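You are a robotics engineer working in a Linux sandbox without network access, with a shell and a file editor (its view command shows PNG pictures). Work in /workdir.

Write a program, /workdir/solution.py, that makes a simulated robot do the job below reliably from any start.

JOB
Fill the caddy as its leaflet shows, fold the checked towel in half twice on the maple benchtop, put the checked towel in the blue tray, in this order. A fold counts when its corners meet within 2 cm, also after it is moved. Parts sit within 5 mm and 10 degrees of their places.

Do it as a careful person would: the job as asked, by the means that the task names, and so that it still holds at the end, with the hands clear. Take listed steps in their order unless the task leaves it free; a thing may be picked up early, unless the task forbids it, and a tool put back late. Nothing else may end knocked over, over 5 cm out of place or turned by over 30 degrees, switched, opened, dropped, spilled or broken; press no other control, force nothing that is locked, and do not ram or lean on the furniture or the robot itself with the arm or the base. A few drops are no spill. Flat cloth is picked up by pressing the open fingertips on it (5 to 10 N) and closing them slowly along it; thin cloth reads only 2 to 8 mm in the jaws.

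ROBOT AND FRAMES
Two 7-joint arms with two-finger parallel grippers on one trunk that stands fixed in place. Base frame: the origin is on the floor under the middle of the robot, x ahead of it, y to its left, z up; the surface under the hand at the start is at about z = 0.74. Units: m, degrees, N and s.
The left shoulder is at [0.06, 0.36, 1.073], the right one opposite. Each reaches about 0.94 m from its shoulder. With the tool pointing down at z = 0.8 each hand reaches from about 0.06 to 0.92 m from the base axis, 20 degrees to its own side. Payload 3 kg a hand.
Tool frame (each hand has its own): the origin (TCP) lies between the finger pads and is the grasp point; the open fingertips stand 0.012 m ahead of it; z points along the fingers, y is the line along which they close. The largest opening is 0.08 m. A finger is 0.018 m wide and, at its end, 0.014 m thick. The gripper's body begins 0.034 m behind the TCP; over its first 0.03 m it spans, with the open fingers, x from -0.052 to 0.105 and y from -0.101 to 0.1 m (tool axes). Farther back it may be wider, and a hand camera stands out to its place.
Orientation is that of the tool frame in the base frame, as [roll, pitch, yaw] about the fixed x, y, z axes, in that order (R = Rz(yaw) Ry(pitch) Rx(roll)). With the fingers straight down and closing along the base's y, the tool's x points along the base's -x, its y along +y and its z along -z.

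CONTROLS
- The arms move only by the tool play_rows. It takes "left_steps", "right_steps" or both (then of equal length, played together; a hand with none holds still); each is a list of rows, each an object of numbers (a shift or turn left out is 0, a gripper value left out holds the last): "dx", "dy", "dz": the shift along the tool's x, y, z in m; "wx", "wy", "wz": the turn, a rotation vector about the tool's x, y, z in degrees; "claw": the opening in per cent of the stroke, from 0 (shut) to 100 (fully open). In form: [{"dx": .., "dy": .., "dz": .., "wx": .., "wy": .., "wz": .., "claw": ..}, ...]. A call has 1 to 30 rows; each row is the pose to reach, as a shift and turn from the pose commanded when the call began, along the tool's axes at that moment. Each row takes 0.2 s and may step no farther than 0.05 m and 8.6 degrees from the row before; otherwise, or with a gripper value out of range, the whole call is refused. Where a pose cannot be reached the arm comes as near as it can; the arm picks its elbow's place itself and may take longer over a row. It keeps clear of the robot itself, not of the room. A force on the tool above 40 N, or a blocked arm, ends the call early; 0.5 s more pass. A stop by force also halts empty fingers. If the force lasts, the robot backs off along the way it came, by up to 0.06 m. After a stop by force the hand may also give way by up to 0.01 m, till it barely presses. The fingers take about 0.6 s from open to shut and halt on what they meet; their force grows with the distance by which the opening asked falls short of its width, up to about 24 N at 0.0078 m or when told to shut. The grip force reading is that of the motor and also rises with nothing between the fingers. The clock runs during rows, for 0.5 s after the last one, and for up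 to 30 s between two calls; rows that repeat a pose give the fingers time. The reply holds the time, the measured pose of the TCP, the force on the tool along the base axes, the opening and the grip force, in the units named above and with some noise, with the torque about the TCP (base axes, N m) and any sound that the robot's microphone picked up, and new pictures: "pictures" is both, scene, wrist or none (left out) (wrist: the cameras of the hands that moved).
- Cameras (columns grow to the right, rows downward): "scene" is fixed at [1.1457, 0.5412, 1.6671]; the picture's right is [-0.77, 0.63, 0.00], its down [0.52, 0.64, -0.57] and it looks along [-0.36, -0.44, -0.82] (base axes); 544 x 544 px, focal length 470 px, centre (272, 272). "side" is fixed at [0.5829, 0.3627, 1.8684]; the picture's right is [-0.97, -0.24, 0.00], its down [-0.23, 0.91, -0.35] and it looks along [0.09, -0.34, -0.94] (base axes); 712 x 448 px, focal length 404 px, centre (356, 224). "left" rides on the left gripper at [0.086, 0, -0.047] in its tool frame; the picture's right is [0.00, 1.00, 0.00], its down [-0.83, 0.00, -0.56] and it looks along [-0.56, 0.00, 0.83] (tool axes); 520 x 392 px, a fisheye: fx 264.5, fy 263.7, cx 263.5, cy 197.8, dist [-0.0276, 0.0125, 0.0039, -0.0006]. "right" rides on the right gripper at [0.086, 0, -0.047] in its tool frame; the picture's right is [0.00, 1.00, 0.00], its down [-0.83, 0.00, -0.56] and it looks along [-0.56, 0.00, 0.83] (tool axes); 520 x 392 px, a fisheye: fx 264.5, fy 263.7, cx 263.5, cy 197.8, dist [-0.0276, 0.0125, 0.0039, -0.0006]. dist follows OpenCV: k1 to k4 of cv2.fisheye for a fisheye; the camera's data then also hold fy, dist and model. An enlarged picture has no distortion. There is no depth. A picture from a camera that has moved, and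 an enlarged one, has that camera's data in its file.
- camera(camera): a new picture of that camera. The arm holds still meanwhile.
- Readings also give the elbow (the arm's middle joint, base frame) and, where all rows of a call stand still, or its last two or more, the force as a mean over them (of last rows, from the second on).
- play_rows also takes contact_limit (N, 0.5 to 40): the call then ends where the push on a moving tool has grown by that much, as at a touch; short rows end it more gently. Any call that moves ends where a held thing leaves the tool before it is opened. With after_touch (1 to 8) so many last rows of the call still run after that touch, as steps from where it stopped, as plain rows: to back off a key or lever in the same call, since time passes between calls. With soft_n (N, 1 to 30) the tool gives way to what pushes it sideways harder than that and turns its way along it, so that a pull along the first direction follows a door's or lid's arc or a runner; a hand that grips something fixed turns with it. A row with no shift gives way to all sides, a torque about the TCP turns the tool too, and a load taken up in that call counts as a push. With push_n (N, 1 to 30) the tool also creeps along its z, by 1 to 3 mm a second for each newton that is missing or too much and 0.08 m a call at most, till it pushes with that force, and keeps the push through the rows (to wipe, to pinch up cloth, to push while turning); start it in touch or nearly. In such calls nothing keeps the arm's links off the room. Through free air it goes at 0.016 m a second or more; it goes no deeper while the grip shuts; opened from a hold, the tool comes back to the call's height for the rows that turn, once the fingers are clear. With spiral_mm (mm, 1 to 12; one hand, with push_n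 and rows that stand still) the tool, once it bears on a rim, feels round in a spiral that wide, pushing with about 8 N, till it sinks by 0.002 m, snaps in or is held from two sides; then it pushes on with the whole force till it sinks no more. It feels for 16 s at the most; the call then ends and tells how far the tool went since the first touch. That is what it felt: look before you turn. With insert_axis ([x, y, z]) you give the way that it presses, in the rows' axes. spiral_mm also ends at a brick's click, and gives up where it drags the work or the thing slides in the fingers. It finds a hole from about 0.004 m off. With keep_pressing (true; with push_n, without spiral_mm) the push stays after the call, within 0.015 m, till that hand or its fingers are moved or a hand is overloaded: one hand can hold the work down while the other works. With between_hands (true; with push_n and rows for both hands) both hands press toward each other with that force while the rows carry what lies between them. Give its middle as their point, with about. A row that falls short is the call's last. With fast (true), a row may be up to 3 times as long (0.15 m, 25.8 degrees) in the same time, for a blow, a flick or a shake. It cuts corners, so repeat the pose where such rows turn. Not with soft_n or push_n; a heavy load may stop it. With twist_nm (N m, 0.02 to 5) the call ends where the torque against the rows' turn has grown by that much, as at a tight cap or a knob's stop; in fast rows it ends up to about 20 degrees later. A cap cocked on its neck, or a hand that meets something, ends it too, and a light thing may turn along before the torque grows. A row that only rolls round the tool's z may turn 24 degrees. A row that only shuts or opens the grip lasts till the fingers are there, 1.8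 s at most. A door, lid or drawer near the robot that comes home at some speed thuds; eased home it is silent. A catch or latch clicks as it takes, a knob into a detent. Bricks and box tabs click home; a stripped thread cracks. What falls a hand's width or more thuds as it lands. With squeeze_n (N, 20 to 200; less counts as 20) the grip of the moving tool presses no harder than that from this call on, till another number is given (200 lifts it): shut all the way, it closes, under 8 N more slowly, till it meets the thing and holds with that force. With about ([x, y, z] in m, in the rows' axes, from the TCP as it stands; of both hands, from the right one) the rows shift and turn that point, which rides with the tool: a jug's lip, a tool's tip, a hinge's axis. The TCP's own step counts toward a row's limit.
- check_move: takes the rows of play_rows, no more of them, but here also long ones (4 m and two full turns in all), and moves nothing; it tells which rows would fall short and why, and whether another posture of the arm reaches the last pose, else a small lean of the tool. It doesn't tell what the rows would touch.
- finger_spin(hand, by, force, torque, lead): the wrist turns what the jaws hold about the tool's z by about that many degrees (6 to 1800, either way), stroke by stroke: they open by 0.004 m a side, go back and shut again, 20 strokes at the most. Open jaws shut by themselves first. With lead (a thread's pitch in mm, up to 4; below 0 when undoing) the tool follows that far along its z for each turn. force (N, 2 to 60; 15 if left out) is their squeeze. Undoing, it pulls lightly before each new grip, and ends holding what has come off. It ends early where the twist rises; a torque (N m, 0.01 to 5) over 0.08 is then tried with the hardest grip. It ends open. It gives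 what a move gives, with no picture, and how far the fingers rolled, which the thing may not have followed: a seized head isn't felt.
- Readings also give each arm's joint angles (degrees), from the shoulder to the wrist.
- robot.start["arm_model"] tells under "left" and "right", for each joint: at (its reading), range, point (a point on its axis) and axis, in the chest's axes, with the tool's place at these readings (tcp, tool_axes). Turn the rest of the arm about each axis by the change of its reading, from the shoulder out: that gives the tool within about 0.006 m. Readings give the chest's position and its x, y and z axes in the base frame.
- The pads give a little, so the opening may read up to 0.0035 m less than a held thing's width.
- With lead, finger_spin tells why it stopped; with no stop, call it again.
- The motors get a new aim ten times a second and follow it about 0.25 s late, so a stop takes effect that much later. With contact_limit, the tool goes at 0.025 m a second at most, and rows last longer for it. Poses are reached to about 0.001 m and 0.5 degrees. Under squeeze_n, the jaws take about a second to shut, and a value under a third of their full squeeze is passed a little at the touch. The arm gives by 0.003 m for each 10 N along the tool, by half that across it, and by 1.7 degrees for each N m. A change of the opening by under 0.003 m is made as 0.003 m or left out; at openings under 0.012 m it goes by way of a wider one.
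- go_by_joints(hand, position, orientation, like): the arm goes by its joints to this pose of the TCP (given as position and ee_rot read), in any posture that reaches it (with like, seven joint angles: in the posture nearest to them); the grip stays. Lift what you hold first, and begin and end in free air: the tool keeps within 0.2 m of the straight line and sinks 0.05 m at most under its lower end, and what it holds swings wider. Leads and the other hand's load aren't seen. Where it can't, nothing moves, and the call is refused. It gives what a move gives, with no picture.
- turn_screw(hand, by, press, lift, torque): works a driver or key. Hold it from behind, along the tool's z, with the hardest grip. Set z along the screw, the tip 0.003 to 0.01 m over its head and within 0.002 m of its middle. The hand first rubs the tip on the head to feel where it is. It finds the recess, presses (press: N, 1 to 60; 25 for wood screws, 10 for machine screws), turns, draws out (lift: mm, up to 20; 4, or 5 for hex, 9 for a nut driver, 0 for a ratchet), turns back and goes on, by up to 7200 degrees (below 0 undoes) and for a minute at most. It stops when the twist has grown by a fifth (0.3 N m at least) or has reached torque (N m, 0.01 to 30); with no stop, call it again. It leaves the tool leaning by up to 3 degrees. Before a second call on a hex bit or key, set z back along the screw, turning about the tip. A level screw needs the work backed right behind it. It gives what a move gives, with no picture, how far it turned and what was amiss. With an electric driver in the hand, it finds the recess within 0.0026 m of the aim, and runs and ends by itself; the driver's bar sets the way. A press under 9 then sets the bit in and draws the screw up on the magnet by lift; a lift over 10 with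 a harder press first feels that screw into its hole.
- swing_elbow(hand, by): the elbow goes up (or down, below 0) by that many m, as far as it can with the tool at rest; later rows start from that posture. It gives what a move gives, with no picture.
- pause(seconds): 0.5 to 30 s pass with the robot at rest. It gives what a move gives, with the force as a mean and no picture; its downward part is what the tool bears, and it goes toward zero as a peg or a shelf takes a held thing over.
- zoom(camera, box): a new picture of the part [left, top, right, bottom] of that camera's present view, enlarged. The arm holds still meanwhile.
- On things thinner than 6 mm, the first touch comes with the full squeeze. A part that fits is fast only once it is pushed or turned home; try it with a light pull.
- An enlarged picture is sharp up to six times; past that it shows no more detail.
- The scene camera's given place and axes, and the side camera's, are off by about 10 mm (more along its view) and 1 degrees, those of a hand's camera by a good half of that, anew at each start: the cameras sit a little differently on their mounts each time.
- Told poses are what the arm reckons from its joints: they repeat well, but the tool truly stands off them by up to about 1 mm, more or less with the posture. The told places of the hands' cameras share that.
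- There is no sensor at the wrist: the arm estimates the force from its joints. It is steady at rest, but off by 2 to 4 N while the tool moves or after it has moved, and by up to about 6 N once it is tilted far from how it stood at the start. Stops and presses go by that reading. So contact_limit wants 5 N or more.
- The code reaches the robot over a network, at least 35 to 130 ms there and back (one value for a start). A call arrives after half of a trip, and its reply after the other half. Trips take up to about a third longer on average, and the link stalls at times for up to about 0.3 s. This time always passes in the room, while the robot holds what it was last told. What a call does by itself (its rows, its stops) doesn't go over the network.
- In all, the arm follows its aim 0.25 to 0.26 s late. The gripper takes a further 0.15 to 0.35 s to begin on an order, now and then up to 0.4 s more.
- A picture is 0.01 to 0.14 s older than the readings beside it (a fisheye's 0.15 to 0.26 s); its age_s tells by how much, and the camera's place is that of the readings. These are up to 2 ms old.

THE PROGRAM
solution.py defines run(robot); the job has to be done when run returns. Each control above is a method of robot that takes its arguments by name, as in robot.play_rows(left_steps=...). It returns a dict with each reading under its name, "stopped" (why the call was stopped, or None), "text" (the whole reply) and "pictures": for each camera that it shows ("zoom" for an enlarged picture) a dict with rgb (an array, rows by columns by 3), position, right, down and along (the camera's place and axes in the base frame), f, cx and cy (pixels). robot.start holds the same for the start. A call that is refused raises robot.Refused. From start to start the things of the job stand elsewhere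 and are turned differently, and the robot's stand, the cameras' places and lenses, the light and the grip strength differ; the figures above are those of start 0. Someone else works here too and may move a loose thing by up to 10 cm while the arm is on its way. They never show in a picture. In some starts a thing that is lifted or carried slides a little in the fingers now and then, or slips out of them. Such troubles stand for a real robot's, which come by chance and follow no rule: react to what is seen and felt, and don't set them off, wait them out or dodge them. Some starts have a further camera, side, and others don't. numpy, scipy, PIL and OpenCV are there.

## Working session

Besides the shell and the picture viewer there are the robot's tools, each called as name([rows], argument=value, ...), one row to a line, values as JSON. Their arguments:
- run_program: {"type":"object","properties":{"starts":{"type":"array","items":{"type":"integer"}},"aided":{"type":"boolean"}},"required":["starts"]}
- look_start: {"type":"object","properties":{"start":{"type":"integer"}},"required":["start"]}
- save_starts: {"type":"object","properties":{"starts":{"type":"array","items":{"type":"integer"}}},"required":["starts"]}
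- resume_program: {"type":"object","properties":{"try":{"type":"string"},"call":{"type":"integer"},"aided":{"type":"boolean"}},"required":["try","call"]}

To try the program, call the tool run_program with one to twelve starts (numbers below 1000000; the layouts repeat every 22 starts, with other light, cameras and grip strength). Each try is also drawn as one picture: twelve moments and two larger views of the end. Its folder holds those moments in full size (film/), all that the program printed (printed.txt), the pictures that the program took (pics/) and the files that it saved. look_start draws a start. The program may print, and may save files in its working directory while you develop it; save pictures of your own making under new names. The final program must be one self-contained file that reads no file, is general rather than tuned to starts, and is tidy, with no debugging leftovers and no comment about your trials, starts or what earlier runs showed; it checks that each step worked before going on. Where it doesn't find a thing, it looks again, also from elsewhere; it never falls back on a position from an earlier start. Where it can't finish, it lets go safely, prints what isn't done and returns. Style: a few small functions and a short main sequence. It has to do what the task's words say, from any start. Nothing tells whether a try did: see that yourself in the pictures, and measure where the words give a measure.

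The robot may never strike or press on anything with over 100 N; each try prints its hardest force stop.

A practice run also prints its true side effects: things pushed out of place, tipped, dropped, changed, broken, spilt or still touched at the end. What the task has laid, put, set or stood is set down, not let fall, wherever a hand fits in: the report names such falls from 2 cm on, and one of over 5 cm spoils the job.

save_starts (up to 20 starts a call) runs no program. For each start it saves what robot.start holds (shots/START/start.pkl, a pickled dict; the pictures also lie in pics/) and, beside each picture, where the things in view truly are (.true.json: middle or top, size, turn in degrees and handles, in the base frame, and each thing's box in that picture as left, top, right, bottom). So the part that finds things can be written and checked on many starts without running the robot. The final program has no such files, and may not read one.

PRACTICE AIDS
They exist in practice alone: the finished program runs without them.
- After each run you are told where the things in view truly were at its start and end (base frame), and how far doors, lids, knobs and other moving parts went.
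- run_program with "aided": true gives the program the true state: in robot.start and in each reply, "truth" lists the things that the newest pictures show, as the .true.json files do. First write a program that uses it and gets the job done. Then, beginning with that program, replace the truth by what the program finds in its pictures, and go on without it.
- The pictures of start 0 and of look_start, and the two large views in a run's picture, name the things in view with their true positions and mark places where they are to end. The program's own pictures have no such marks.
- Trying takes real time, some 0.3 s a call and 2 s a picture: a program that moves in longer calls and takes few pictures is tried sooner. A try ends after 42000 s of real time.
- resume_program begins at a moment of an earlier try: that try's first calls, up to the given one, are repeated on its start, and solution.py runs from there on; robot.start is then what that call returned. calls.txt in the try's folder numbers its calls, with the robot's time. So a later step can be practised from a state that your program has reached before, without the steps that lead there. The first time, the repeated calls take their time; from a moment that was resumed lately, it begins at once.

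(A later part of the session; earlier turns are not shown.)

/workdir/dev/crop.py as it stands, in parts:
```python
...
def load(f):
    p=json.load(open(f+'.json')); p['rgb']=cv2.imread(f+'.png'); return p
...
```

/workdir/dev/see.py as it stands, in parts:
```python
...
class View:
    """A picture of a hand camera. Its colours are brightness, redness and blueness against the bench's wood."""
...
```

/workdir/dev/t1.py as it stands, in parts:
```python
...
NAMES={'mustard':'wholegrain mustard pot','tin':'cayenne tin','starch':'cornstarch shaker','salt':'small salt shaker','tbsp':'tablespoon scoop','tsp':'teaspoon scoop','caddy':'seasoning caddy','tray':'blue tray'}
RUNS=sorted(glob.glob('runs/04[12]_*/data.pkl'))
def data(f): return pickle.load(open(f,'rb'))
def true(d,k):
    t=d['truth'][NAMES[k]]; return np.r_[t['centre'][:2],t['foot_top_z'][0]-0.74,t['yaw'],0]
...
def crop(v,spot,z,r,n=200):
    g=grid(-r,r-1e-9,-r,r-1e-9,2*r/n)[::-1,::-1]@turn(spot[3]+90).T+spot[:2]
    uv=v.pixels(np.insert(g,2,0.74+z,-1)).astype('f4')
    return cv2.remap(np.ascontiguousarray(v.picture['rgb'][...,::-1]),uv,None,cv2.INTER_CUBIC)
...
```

```bash
cd /workdir/dev; for f in cloth0.py cloth1.py cloth2.py e23.py e28.py e29.py e31.py e32.py e33.py; do echo "------ $f"; cat $f; done
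```

```text
------ cloth0.py
BOX=[120,180,400,460]
def pinch(b,poses,w,force=7,n=10,quiet=True):
    b.go({h:[up(p,0.04)] for h,p in poses.items()},claw=w)
    for h,p in poses.items():
        b.go({h:[up(p,0.012)]},step=0.02)
        b.go({h:[up(p,-0.008)]},step=0.004,contact_limit=5)
        if not quiet: b.show(' touch',h)
        b.call('play_rows',push_n=force,**{h+'_steps':[{'claw':w/0.08*100}]*3+[{'claw':w/0.08*100*(1-(i+1)/n)} for i in range(n)]+[{'claw':0}]*3})
        b.show(' pinched',h)
def goto(b,*ps,**k):
    b.go({h:[p[h] for p in ps] for h in ps[0]},**k); print('   t',b.r['t'],'w',b.r['left_gripper_width'],b.r['right_gripper_width'],'F',b.r['left_contact_force'],b.r['right_contact_force'])
def pair(x,y,z,a,half,yl=45,yr=135,pitch=0):
    d=turn(a)@[0,half]
    return {'left':[x+d[0],y+d[1],z,a+yl,pitch,0],'right':[x-d[0],y-d[1],z,a+yr,pitch,0]}
def leaning(h,x,y,z,yaw,limit=0.70):
    d=np.array([x-0.06,y-0.36*SIDE[h]]); d/=np.linalg.norm(d)
    for lean in range(0,61,2):
        R=Rot.from_rotvec(np.array([d[1],-d[0],0])*lean,degrees=True)*rotation([0,0,0,yaw,0,0])
        a,p,r=R.as_euler('ZYX',degrees=True)
        pose=np.array([x,y,z,yaw+(a-yaw)%360-180,p,r%360-180])
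        if stretch(h,pose)[0]<limit: break
    return pose
def lpair(x,y,z,a,half,yl=45,yr=135):
    return {h:leaning(h,*p[:4]) for h,p in pair(x,y,z,a,half,yl,yr).items()}
def unpinch(b,h,w=0.044,force=4,slide=0.5):
    b.go({h:[up(b.pose(h),-0.015)]},step=0.004,contact_limit=5)
    b.call('play_rows',push_n=force,**{h+'_steps':[{'claw':w/0.08*100*t,'dy':w*slide*t} for t in np.arange(1,9)/8]}); b.show(' unpinched',h)
------ cloth1.py
def pinch2(b,poses,w=0.036,force=7,n=10,slide=0.0):
    b.go({h:[up(p,0.04),up(p,0.012)] for h,p in poses.items()},claw=w,step=0.03)
    for h,p in poses.items():
        b.go({h:[up(p,-0.008)]},step=0.004,contact_limit=5)
    t=np.r_[0,0,0,np.arange(1,n+1)/n,1,1,1]
    b.call('play_rows',push_n=force,**{h+'_steps':[{'claw':w/0.08*100*(1-s),'dy':-w*slide*s} for s in t] for h in poses})
    b.show(' pinched',*poses)
def unpinch2(b,hs,w=0.044,force=4,slide=0.5):
    for h in hs: b.go({h:[up(b.pose(h),-0.015)]},step=0.004,contact_limit=5)
    b.call('play_rows',push_n=force,**{h+'_steps':[{'claw':w/0.08*100*t,'dy':w*slide*t} for t in np.arange(1,9)/8] for h in hs}); b.show(' unpinched',*hs)
def ends(x,y,z,a,half,pl=0,pr=None):
    d=turn(a)@[0,half]
    return {'left':np.array([x+d[0],y+d[1],z,a-90,pl,0]),'right':np.array([x-d[0],y-d[1],z,a+90,pl if pr is None else pr,0])}
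def can(b,ps):
    r=b.robot.check_move(**{h+'_steps':b.rows(h,[p[h] for p in ps],[None]*30) for h in ps[0]}); return r['text']
def face(h,x,y,z,tilt,spin=0): return np.array([x,y,z,-90*SIDE[h],spin,-tilt*SIDE[h]])
def cams(b): b.call('camera',camera='right'); b.call('camera',camera='left')
def joints(b,h,p,like):
    p=np.asarray(p,float); b.aim[h]=p
    return b.call('go_by_joints',hand=h,position=p[:3].tolist(),orientation=rotation(p).as_euler('xyz',degrees=True).tolist(),like=like)
def post(b,tag=''): print(tag,b.r['t'],*[(np.round(b.r[h+'_joint angles']).astype(int).tolist(),np.round(b.r[h+'_elbow'],2).tolist()) for h in SIDE])
------ cloth2.py
OUT=[-40,60,58,140,-145,65,35]
def face(h,x,y,z,tilt,splay=9):
    s=SIDE[h]; t=np.radians(tilt)
    return np.array([x,y,z,s*(splay*np.sin(t)-90),-splay*np.cos(t),-tilt*s])
def overhang(c): return np.hypot(0.53-c[0],max(0.741-c[2],0))*np.sign(0.53-c[0])
def outline(b):
    t=b.T['checked towel']; print('   outline',t['corners']); return np.array(t['corners'])
def level(x,y,z,spin=0): return np.array([x,y,z,90,spin,90.])
def spread(c): return round(1000*max(np.linalg.norm(p-q) for p in c for q in c),1)
------ e23.py
def run(robot):
    b=Bot(robot); t0=time.time(); S,D=0.042,0.032
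    b.go({'left':[[0.5,0.45,1.0,-180,0,0]]})
    c=b.towel('0','scene',BOX)
    R=np.array([c[0,0]+S,c[0,1]-D,0.753,0,0,0])
    b.go({'right':[up(R,0.1)]}); pinch2(b,{'right':R})
    goto(b,{'right':up(R,0.025)},{'right':[0.625,0.10,0.785,15,0,0]},step=0.015)
    c=b.towel('1','scene',BOX)
    d=c[3,:2]-c[0,:2]; a=np.degrees(np.arctan2(d[1],d[0])); print('a',a)
    L=np.r_[c[3,:2]+turn(a)@[-S,-D],0.753,a-180,0,0]
    while stretch('left',up(L,-0.005))[0]>0.712: L[4]-=1
    print(L,stretch('left',L))
    b.go({'left':[up(L,0.1)]}); b.call('camera',camera='left'); pinch2(b,{'left':L})
    b.towel('1','scene',BOX); b.call('camera',camera='left')
    H=0.154-S; Y=0.045
    P=lambda x,y,z,a:lpair(x,y,z,a,H,-90,90)
    goto(b,{h:up(b.pose(h),0.04) for h in SIDE},step=0.02)
    goto(b,P(0.70,0.10,0.90,-60),P(0.66,0.06,1.05,-30),P(0.60,Y,1.14,0),step=0.02)
    b.towel('3','scene',[120,40,480,400])
    goto(b,P(0.48,Y,1.12,0),P(0.48,Y,0.93,0),step=0.03)
    goto(b,P(0.62,Y,0.90,0),P(0.76,Y,0.83,0),P(0.815,Y,0.78,0),step=0.02)
    b.towel('4','scene',BOX); b.call('camera',camera='right');b.call('camera',camera='left')
    print(time.time()-t0,b.r['t'])
------ e28.py
def run(robot):
    b=Bot(robot); t0=time.time(); S=0.016; GX=0.515; K={'left':3,'right':0}
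    goto(b,{h:b.pose(h)+[0.012,0,0,0,-15,0] for h in SIDE},step=0.008)
    b.grip('left right',0.04)
    goto(b,{h:up(b.pose(h),0.06) for h in SIDE},step=0.012)
    c=b.towel('0','scene',BOX)
    Y={'left':c[2,1]-S,'right':c[1,1]+S}
    P=lambda x,z,t:{h:face(h,x,Y[h],z,t) for h in SIDE}
    goto(b,P(0.60,0.92,0),claw=0.045)
    for h in SIDE: joints(b,h,face(h,0.48,Y[h],0.85,50),OUT)
    post(b); c=b.towel('0','scene',BOX); cams(b)
    goto(b,P(0.46,0.76,75),P(0.49,0.745,80))
    goto(b,P(GX,0.743,80),step=0.01)
    b.grip('left right',0); b.show('grip',*SIDE)
    c=b.towel('1','scene',BOX); depth={'left':GX-c[2,0],'right':GX-c[1,0]}
    goto(b,P(0.53,0.80,60),P(0.55,0.95,20),P(0.48,1.13,0),step=0.03); post(b)
    goto(b,P(0.48,0.93,0),P(0.62,0.90,0),P(0.78,0.84,10),step=0.025)
    for x in(0.845,0.855,0.865):
        goto(b,P(x,0.80,24),step=0.012); c=b.towel('3','scene',BOX); o=[overhang(c[0]),overhang(c[3])]; print(x,o)
        if np.mean(o)<0.024: break
    goto(b,P(0.78,0.875,10),P(0.685,0.92,0),step=0.02)
    c=b.towel('peak','scene',BOX); cams(b)
    goto(b,P(0.62,0.865,25),step=0.015); post(b)
    goto(b,P(0.555,0.805,50),step=0.015); post(b)
    c=b.towel('4','scene',BOX)
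    G={h:face(h,0.53-overhang(c[K[h]])+depth[h]+0.006-0.004*SIDE[h],Y[h],0.768,65) for h in SIDE}; print(G)
    goto(b,G,step=0.01)
    b.towel('5','scene',BOX); cams(b)
    b.grip('left right',0.012)
    goto(b,{h:b.pose(h)+[-0.035,0,0.01,0,0,0] for h in SIDE},step=0.008)
    c=b.towel('6','scene',BOX); cams(b); post(b)
    print(time.time()-t0,b.r['t'])
------ e29.py
def run(robot):
    b=Bot(robot); t0=time.time(); K={'left':3,'right':0}
    Y={h:b.pose(h)[1] for h in SIDE}; X={h:0.0 for h in SIDE}
    P=lambda x,z,t,k=1:{h:face(h,x+k*X[h],Y[h],z,t) for h in SIDE}
    for i in range(3):
        goto(b,P(0.78,0.85,10),P(0.835,0.815,20),step=0.02); c=b.towel('drag','scene',BOX)
        goto(b,P(0.77,0.875,10),P(0.685,0.91,0,0),step=0.025)
        c=b.towel('peak','scene',BOX); cams(b)
        o={h:overhang(c[K[h]]) for h in SIDE}; print(o,X)
        if max(o.values())<0.022: break
        for h in SIDE: X[h]+=o[h]-0.018
    goto(b,P(0.62,0.865,25,0),P(0.555,0.805,50,0),step=0.015); post(b)
    c=b.towel('4','scene',BOX)
    print(time.time()-t0,b.r['t'])
------ e31.py
def run(robot):
    b=Bot(robot); t0=time.time(); K={'left':3,'right':0}; J={'left':2,'right':1}
    c=b.towel('peak','scene',BOX)
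    lead={'left':0.004,'right':0.001}
    dy=np.mean(c[[0,3],1])-np.mean(c[[1,2],1])+0.006
    Y={h:b.pose(h)[1]+dy for h in SIDE}; X={h:0.53-overhang(c[K[h]])+lead[h]+0.003-0.0035*SIDE[h] for h in SIDE}
    P=lambda x,z,t:{h:face(h,X[h]+x,Y[h],z,t) for h in SIDE}
    goto(b,P(0.105,0.89,25),P(0.045,0.84,50),step=0.015); b.towel('4','scene',BOX)
    goto(b,P(0.012,0.795,65),step=0.01); b.towel('4','scene',BOX)
    goto(b,P(0,0.765,72),step=0.008)
    b.towel('5','scene',BOX); cams(b)
    b.grip('left right',0.012)
    goto(b,P(-0.035,0.77,72),step=0.008)
    c=b.towel('6','scene',BOX); cams(b); post(b); outline(b)
    print(time.time()-t0,b.r['t'])
------ e32.py
def level(x,y,z,spin=0): return np.array([x,y,z,90,spin,90.])
def run(robot):
    b=Bot(robot); t0=time.time(); h='right'; GX=0.515
    c=b.towel('0','scene',BOX); o=outline(b)
    right=c[:2,1].min(); left=c[2:,1].max(); far=o[1]
    y0=right+0.018
    goto(b,{'left':face('left',0.48,0.2,0.90,40),h:level(0.47,y0,0.75)},claw=0.04); post(b)
    goto(b,{h:level(GX,y0,0.744)},step=0.01)
    b.grip(h,0); b.show('grip',h); c=b.towel('1','scene',BOX)
    w=0.040; L=np.array([far[0]-0.022,far[1]+0.026-w/2,0.756,-180,0,0])
    goto(b,{'left':[0.62,0.1,0.95,-135,0,0]},{'left':up(L,0.10)}); b.call('camera',camera='left'); post(b)
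    b.go({'left':[up(L,0.012)]},claw=w,step=0.03); b.call('camera',camera='left')
    b.go({'left':[up(L,-0.008)]},step=0.004,contact_limit=5); b.show('touch','left')
    t=np.r_[0,0,0,np.arange(1,11)/10,1,1,1]
    b.call('play_rows',push_n=6,left_steps=[{'claw':w/0.08*100*(1-s),'dy':-w*0.5*s} for s in t]); b.show('pinched','left')
    c=b.towel('1','scene',BOX); b.call('camera',camera='left')
    yl=b.pose('left')[1]; y1=left-0.018-0.008; x1=GX+c[2:,0].min()-c[:2,0].min()
    m=(y0+y1)/2; r=(y1-y0)/2
    def arc(a):
        s,co=np.sin(np.radians(a)),np.cos(np.radians(a))
        return {h:level(GX+(x1-GX)*a/180,m-r*co,0.748+0.016*a/180+0.9*r*s,-a),'left':np.array([L[0],m+0.003-(m+0.003-yl)*co,0.76+0.015*a/180+0.9*(m-yl)*s,-180,0,max(a-90,0)/90*25])}
    for a0 in (0,45,90,135):
        goto(b,*[arc(a) for a in np.arange(a0+7.5,a0+46,7.5)])
        b.towel('2','scene',BOX); b.call('camera',camera='left')
    b.call('camera',camera='right'); post(b)
    b.grip('left',0.02); goto(b,{'left':b.pose('left')+[0,0.03,0.02,0,0,0]},{'left':[0.62,0.22,0.92,-180,0,0]},step=0.015)
    b.towel('3','scene',BOX); cams(b)
    b.grip(h,0.012); b.towel('4','scene',BOX)
    goto(b,{h:b.pose(h)+[-0.035,0,0.0,0,0,0]},step=0.008)
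    b.towel('6','scene',BOX); cams(b); outline(b)
    print(time.time()-t0,b.r['t'])
------ e33.py
def run(robot):
    b=Bot(robot); t0=time.time(); h='left'; GX=0.515; IN=0.05
    b.aim['right']=level(0,0,0,-180); p=b.pose('right')
    goto(b,{'right':level(0.46,0.1,0.85,-150)},{'right':level(0.48,-0.25,0.95,0)}); post(b)
    joints(b,'right',[0.5,-0.36,1.05,0,0,0],[0,0,0,125,0,58,0])
    c=b.towel('0','scene',BOX); o=outline(b); tray=b.T['blue tray']; print(tray)
    y0=c[:,1].max()-IN
    joints(b,h,face(h,0.48,y0,0.85,50),OUT); b.call('camera',camera=h)
    goto(b,{h:face(h,0.46,y0,0.76,75)},{h:face(h,0.485,y0,0.746,80)},claw=0.05)
    goto(b,{h:face(h,GX,y0,0.744,80)},step=0.01)
    b.grip(h,0); b.show('grip',h); c=b.towel('1','scene',BOX); print(spread(c))
    goto(b,{h:face(h,0.55,y0,0.81,55)},{h:face(h,0.60,y0,0.90,25)},{h:face(h,0.66,y0,1.0,5)},step=0.02)
    c=b.towel('hang','scene',BOX); print(spread(c)); b.call('camera',camera=h); outline(b)
    a=tray['yaw']+90
    def T(u,z,t): 
        p=face(h,0,0,z,t); p[3]+=a; p[:2]=tray['centre'][:2]+turn(a)@[u,0.078-IN]; return p
    TB=[240,240,540,540]
    goto(b,{h:T(0.02,1.0,0)},{h:T(0.07,0.97,0)},step=0.03)
    c=b.towel('hang','scene',TB); print(spread(c)); b.call('camera',camera=h); outline(b)
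    goto(b,{h:T(0.06,0.93,0)},{h:T(0.0,0.87,10)},step=0.015)
    c=b.towel('lay','scene',TB); print(spread(c)); b.call('camera',camera=h); outline(b)
    goto(b,{h:T(-0.055,0.81,20)},{h:T(-0.085,0.77,25)},step=0.012)
    c=b.towel('laid','scene',TB); print(spread(c)); b.call('camera',camera=h); outline(b)
    b.grip(h,0.03)
    goto(b,{h:T(-0.10,0.80,25)},{h:T(-0.10,0.95,0)},step=0.012)
    c=b.towel('end','scene',TB); print(spread(c)); b.call('camera',camera=h); outline(b)
    print(time.time()-t0,b.r['t'])
```

View /workdir/start0/pics/000_scene.png

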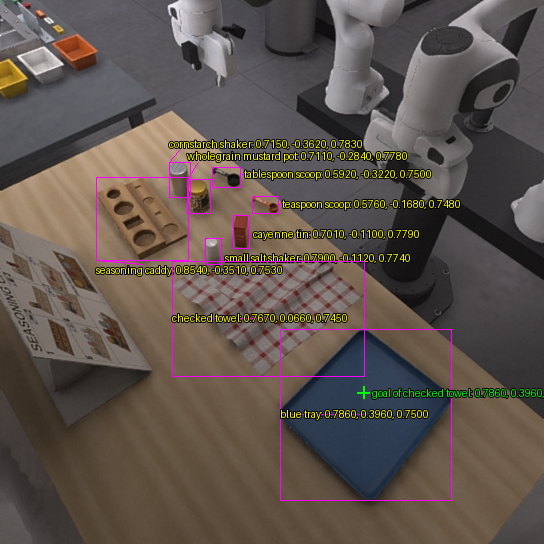

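```bash
cd /workdir; cat > dev/t3.py <<'EOF'
import sys; sys.path.insert(0,'dev')
from t1 import *
rows=[]
for f in RUNS[1:10:3]:
    D=data(f); row=[]
    for i in range(3):
        row.append(crop(View(D[i]['view'],np.zeros(6)),true(D[1],'tray'),0.02,0.16,400))
    rows.append(np.hstack(row))
cv2.imwrite('view/m.png',np.vstack(rows))
print(D[1]['truth']['blue tray'])
EOF
python dev/t3.py
```

```text
{'name': 'blue tray', 'centre': [0.843, 0.443, 0.75], 'size': [0.235, 0.275, 0.02], 'yaw': -116.0, 'tilt': 0, 'foot_top_z': [0.74, 0.76]}
```

View /workdir/view/m.png

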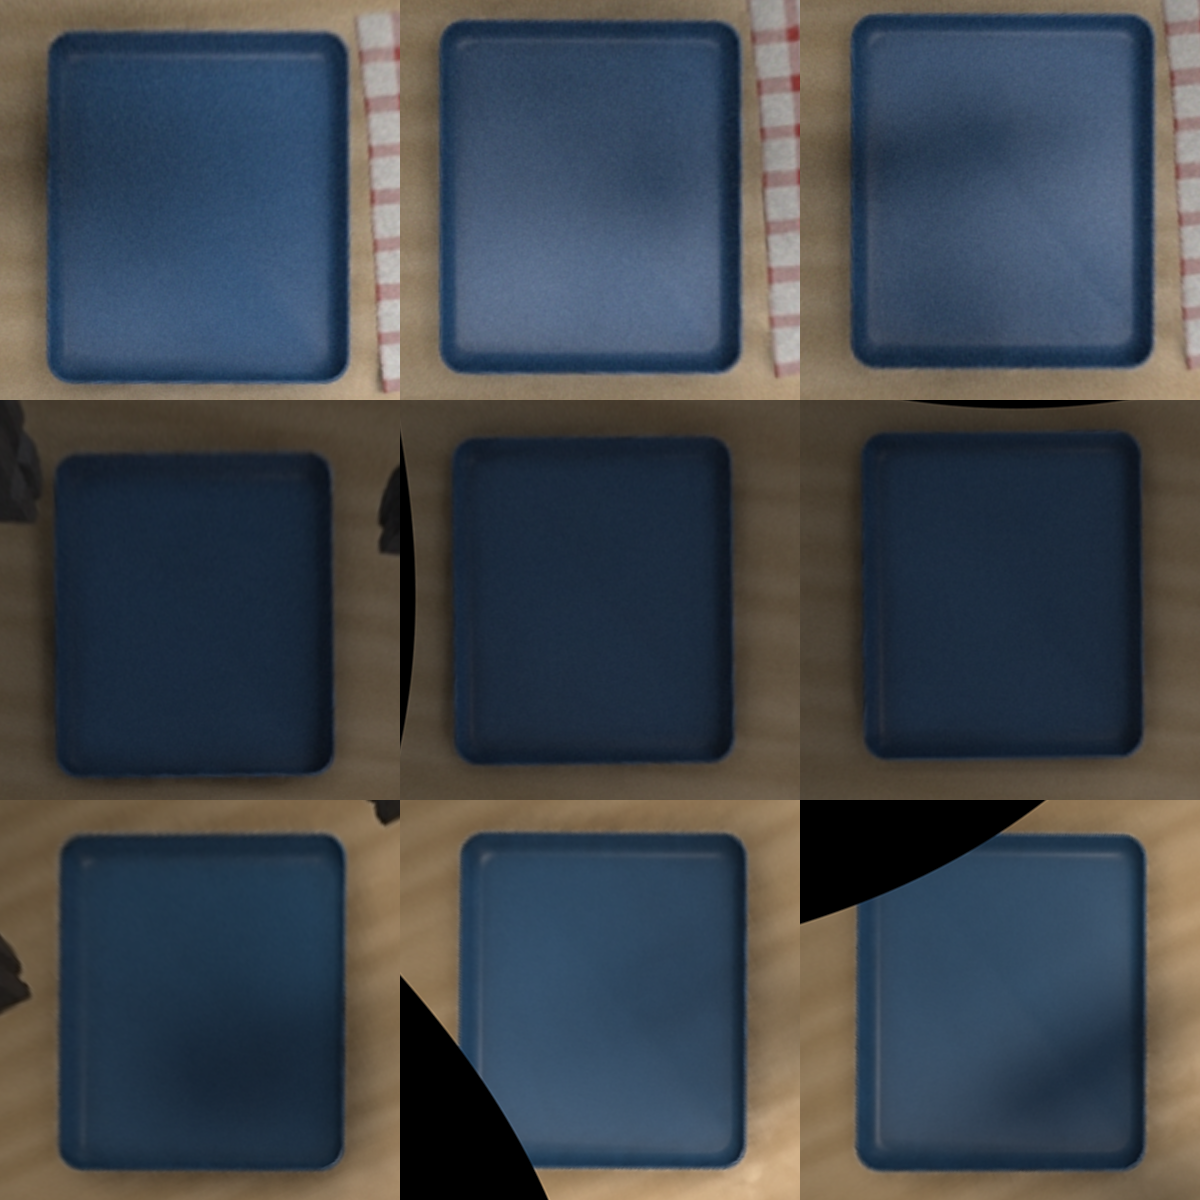

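```bash
cd /workdir; ls shots | head -30; python - <<'EOF'
import glob,json,collections
S=collections.defaultdict(set)
for f in glob.glob('shots/*/pics/*scene*.true.json'):
    d=json.load(open(f)); d=d['things'] if isinstance(d,dict) else d
    for t in d:
        if 'size' in t: S[t['name']].add(tuple(t['size']))
for k,v in S.items(): print(k,sorted(v))
EOF
```

```text
0
1
10
11
12
13
14
15
16
17
18
19
2
20
21
22
23
24
25
3
4
5
6
7
8
9
seasoning caddy [(0.26, 0.136, 0.026)]
wholegrain mustard pot [(0.054, 0.054, 0.076)]
cayenne tin [(0.03, 0.043, 0.078)]
cornstarch shaker [(0.049, 0.049, 0.086)]
small salt shaker [(0.034, 0.034, 0.068)]
tablespoon scoop [(0.09, 0.037, 0.02)]
teaspoon scoop [(0.079, 0.026, 0.016)]
maple benchtop [(1.38, 0.78)]
linen tray [(0.223, 0.263)]
blue tray [(0.235, 0.275, 0.02)]
```

```bash
cd /workdir; python - <<'EOF'
import pickle,numpy as np
np.set_printoptions(precision=1,suppress=True,linewidth=200)
M=pickle.load(open('dev/mounts.pkl','rb'))
for k,(r,l) in M.items(): print(k,r*1000,l*1000)
EOF
python - <<'EOF'
import pickle,glob
for f in sorted(glob.glob('/workdir/runs/04[12]_*/data.pkl')):
    D=pickle.load(open(f,'rb'))
    for i in (0,6):
        v=D[i]['view']; print(f[-22:-9],{k:(v[k] if k!='rgb' else v[k].shape) for k in v if k not in('position','right','down','along')})
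EOF
```

```text
runs/041_start3/data.pkl [  1.    3.  -14.   13.8  -1.4   9. ] [ -8.2  10.5   0.3   6.2  38.3 -42.4]
runs/041_start4/data.pkl [-4.8  5.3  2.4  1.3  7.8 -2. ] [ -7.    6.1   7.2   3.5  18.1 -30.8]
runs/042_start10/data.pkl [ 3.2  3.7 10.   1.9 -3.6 -1.1] [-1.4  3.   0.1 -1.7  7.7  1.5]
runs/042_start11/data.pkl [ 0.1  2.3 -6.9  4.2 -5.2  4. ] [  4.   -0.8   5.1 -11.3   3.9  23.8]
runs/042_start12/data.pkl [-0.1  0.1 -8.8  2.8  0.4  1.4] [  3.8   4.8  -3.4  -7.2 -22.   19.6]
runs/042_start13/data.pkl [  1.1   6.2   0.5  -5.2  -7.8 -10.7] [-0.8 -0.8 -1.   6.4  1.8  7.1]
runs/042_start15/data.pkl [  0.8   0.5  -1.4  -4.4   0.8 -13.1] [-3.1  0.7 -3.3  4.1 18.7 -5.2]
runs/042_start17/data.pkl [ 0.7  1.1  6.2 -9.3  3.5  8.6] [ -4.9   0.5  -8.8  -0.9  15.2 -14. ]
runs/042_start19/data.pkl [ 5.2 -0.4  6.4 -3.2  4.9 -0. ] [ 7.8  4.6 -9.9 -3.1  7.9  5. ]
runs/042_start7/data.pkl [  2.7   6.7 -13.8   9.9   3.4  14.9] [ -7.4  -3.7  -4.3 -16.9  33.1 -92.3]
ns/041_start3 {'f': 264.5, 'cx': 263.5, 'cy': 197.8, 'fy': 263.7, 'dist': array([-0.0276,  0.0125,  0.0039, -0.0006]), 'model': 'fisheye', 'age_s': 0.216, 'rgb': (392, 520, 3)}
ns/041_start3 {'f': 264.5, 'cx': 263.5, 'cy': 197.8, 'fy': 263.7, 'dist': array([-0.0276,  0.0125,  0.0039, -0.0006]), 'model': 'fisheye', 'age_s': 0.154, 'rgb': (392, 520, 3)}
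ns/041_start4 {'f': 264.5, 'cx': 263.5, 'cy': 197.8, 'fy': 263.7, 'dist': array([-0.0276,  0.0125,  0.0039, -0.0006]), 'model': 'fisheye', 'age_s': 0.206, 'rgb': (392, 520, 3)}
ns/041_start4 {'f': 264.5, 'cx': 263.5, 'cy': 197.8, 'fy': 263.7, 'dist': array([-0.0276,  0.0125,  0.0039, -0.0006]), 'model': 'fisheye', 'age_s': 0.221, 'rgb': (392, 520, 3)}
s/042_start10 {'f': 264.5, 'cx': 263.5, 'cy': 197.8, 'fy': 263.7, 'dist': array([-0.0276,  0.0125,  0.0039, -0.0006]), 'model': 'fisheye', 'age_s': 0.177, 'rgb': (392, 520, 3)}
s/042_start10 {'f': 264.5, 'cx': 263.5, 'cy': 197.8, 'fy': 263.7, 'dist': array([-0.0276,  0.0125,  0.0039, -0.0006]), 'model': 'fisheye', 'age_s': 0.191, 'rgb': (392, 520, 3)}
s/042_start11 {'f': 264.5, 'cx': 263.5, 'cy': 197.8, 'fy': 263.7, 'dist': array([-0.0276,  0.0125,  0.0039, -0.0006]), 'model': 'fisheye', 'age_s': 0.24, 'rgb': (392, 520, 3)}
s/042_start11 {'f': 264.5, 'cx': 263.5, 'cy': 197.8, 'fy': 263.7, 'dist': array([-0.0276,  0.0125,  0.0039, -0.0006]), 'model': 'fisheye', 'age_s': 0.18, 'rgb': (392, 520, 3)}
s/042_start12 {'f': 264.5, 'cx': 263.5, 'cy': 197.8, 'fy': 263.7, 'dist': array([-0.0276,  0.0125,  0.0039, -0.0006]), 'model': 'fisheye', 'age_s': 0.229, 'rgb': (392, 520, 3)}
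s/042_start12 {'f': 264.5, 'cx': 263.5, 'cy': 197.8, 'fy': 263.7, 'dist': array([-0.0276,  0.0125,  0.0039, -0.0006]), 'model': 'fisheye', 'age_s': 0.243, 'rgb': (392, 520, 3)}
s/042_start13 {'f': 264.5, 'cx': 263.5, 'cy': 197.8, 'fy': 263.7, 'dist': array([-0.0276,  0.0125,  0.0039, -0.0006]), 'model': 'fisheye', 'age_s': 0.215, 'rgb': (392, 520, 3)}
s/042_start13 {'f': 264.5, 'cx': 263.5, 'cy': 197.8, 'fy': 263.7, 'dist': array([-0.0276,  0.0125,  0.0039, -0.0006]), 'model': 'fisheye', 'age_s': 0.182, 'rgb': (392, 520, 3)}
s/042_start15 {'f': 264.5, 'cx': 263.5, 'cy': 197.8, 'fy': 263.7, 'dist': array([-0.0276,  0.0125,  0.0039, -0.0006]), 'model': 'fisheye', 'age_s': 0.229, 'rgb': (392, 520, 3)}
s/042_start15 {'f': 264.5, 'cx': 263.5, 'cy': 197.8, 'fy': 263.7, 'dist': array([-0.0276,  0.0125,  0.0039, -0.0006]), 'model': 'fisheye', 'age_s': 0.21, 'rgb': (392, 520, 3)}
s/042_start17 {'f': 264.5, 'cx': 263.5, 'cy': 197.8, 'fy': 263.7, 'dist': array([-0.0276,  0.0125,  0.0039, -0.0006]), 'model': 'fisheye', 'age_s': 0.175, 'rgb': (392, 520, 3)}
s/042_start17 {'f': 264.5, 'cx': 263.5, 'cy': 197.8, 'fy': 263.7, 'dist': array([-0.0276,  0.0125,  0.0039, -0.0006]), 'model': 'fisheye', 'age_s': 0.221, 'rgb': (392, 520, 3)}
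s/042_start19 {'f': 264.5, 'cx': 263.5, 'cy': 197.8, 'fy': 263.7, 'dist': array([-0.0276,  0.0125,  0.0039, -0.0006]), 'model': 'fisheye', 'age_s': 0.192, 'rgb': (392, 520, 3)}
s/042_start19 {'f': 264.5, 'cx': 263.5, 'cy': 197.8, 'fy': 263.7, 'dist': array([-0.0276,  0.0125,  0.0039, -0.0006]), 'model': 'fisheye', 'age_s': 0.235, 'rgb': (392, 520, 3)}
ns/042_start7 {'f': 264.5, 'cx': 263.5, 'cy': 197.8, 'fy': 263.7, 'dist': array([-0.0276,  0.0125,  0.0039, -0.0006]), 'model': 'fisheye', 'age_s': 0.202, 'rgb': (392, 520, 3)}
ns/042_start7 {'f': 264.5, 'cx': 263.5, 'cy': 197.8, 'fy': 263.7, 'dist': array([-0.0276,  0.0125,  0.0039, -0.0006]), 'model': 'fisheye', 'age_s': 0.225, 'rgb': (392, 520, 3)}
```

```bash
cd /workdir; python - <<'EOF'
import sys; sys.path.insert(0,'dev')
from t1 import *
M=pickle.load(open('dev/mounts.pkl','rb'))
rows=[]
for f,k in(('runs/041_start3/data.pkl','salt'),('runs/042_start19/data.pkl','starch')):
    D=data(f); row=[]
    print([(i,d['tag'],d['k']) for i,d in enumerate(D) if i>9])
    for d in D:
        if d['tag'] in('lost','end'):
            t=d['truth'][NAMES[k]]; print(t)
            row.append(crop(View(d['view'],M[f][0]),np.r_[t['centre'][:2],0,-90],0.02,0.09,360))
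    rows.append(np.hstack(row[:3]))
cv2.imwrite('view/m.png',np.vstack(rows))
EOF
```

```text
[(10, 'hover', 'mustard'), (11, 'close', 'mustard'), (12, 'grip', 'mustard'), (13, 'over', 'mustard'), (14, 'set', 'mustard'), (15, 'hover', 'tin'), (16, 'close', 'tin'), (17, 'grip', 'tin'), (18, 'over', 'tin'), (19, 'set', 'tin'), (20, 'hover', 'starch'), (21, 'close', 'starch'), (22, 'grip', 'starch'), (23, 'over', 'starch'), (24, 'set', 'starch'), (25, 'hover', 'salt'), (26, 'close', 'salt'), (27, 'grip', 'salt'), (28, 'over', 'salt'), (29, 'lost', None), (30, 'hover', 'tbsp'), (31, 'close', 'tbsp'), (32, 'grip', 'tbsp'), (33, 'over', 'tbsp'), (34, 'set', 'tbsp'), (35, 'hover', 'tsp'), (36, 'close', 'tsp'), (37, 'grip', 'tsp'), (38, 'over', 'tsp'), (39, 'set', 'tsp'), (40, 'end', None), (41, 'end', None), (42, 'towel', None)]
{'name': 'small salt shaker', 'centre': [0.666, -0.155, 0.756], 'size': [0.034, 0.034, 0.068], 'yaw': -174.0, 'tilt': 92, 'foot_top_z': [0.735, 0.776]}
{'name': 'small salt shaker', 'centre': [0.666, -0.155, 0.756], 'size': [0.034, 0.034, 0.068], 'yaw': -174.0, 'tilt': 92, 'foot_top_z': [0.735, 0.776]}
{'name': 'small salt shaker', 'centre': [0.666, -0.155, 0.756], 'size': [0.034, 0.034, 0.068], 'yaw': -174.0, 'tilt': 92, 'foot_top_z': [0.735, 0.776]}
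[(10, 'hover', 'mustard'), (11, 'close', 'mustard'), (12, 'grip', 'mustard'), (13, 'over', 'mustard'), (14, 'lost', None), (15, 'hover', 'mustard'), (16, 'close', 'mustard'), (17, 'grip', 'mustard'), (18, 'over', 'mustard'), (19, 'set', 'mustard'), (20, 'hover', 'tin'), (21, 'close', 'tin'), (22, 'grip', 'tin'), (23, 'over', 'tin'), (24, 'set', 'tin'), (25, 'hover', 'starch'), (26, 'close', 'starch'), (27, 'grip', 'starch'), (28, 'over', 'starch'), (29, 'lost', None), (30, 'hover', 'salt'), (31, 'close', 'salt'), (32, 'grip', 'salt'), (33, 'over', 'salt'), (34, 'set', 'salt'), (35, 'hover', 'tbsp'), (36, 'close', 'tbsp'), (37, 'grip', 'tbsp'), (38, 'over', 'tbsp'), (39, 'set', 'tbsp'), (40, 'hover', 'tsp'), (41, 'close', 'tsp'), (42, 'grip', 'tsp'), (43, 'over', 'tsp'), (44, 'set', 'tsp'), (45, 'end', None), (46, 'end', None), (47, 'towel', None)]
{'name': 'cornstarch shaker', 'centre': [0.774, -0.456, 0.783], 'size': [0.049, 0.049, 0.086], 'yaw': -119.0, 'tilt': 0, 'foot_top_z': [0.74, 0.826]}
{'name': 'cornstarch shaker', 'centre': [0.708, -0.443, 0.764], 'size': [0.049, 0.049, 0.086], 'yaw': -102.0, 'tilt': 90, 'foot_top_z': [0.733, 0.795]}
{'name': 'cornstarch shaker', 'centre': [0.708, -0.443, 0.764], 'size': [0.049, 0.049, 0.086], 'yaw': -102.0, 'tilt': 90, 'foot_top_z': [0.733, 0.795]}
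{'name': 'cornstarch shaker', 'centre': [0.708, -0.443, 0.764], 'size': [0.049, 0.049, 0.086], 'yaw': -102.0, 'tilt': 90, 'foot_top_z': [0.733, 0.795]}
```

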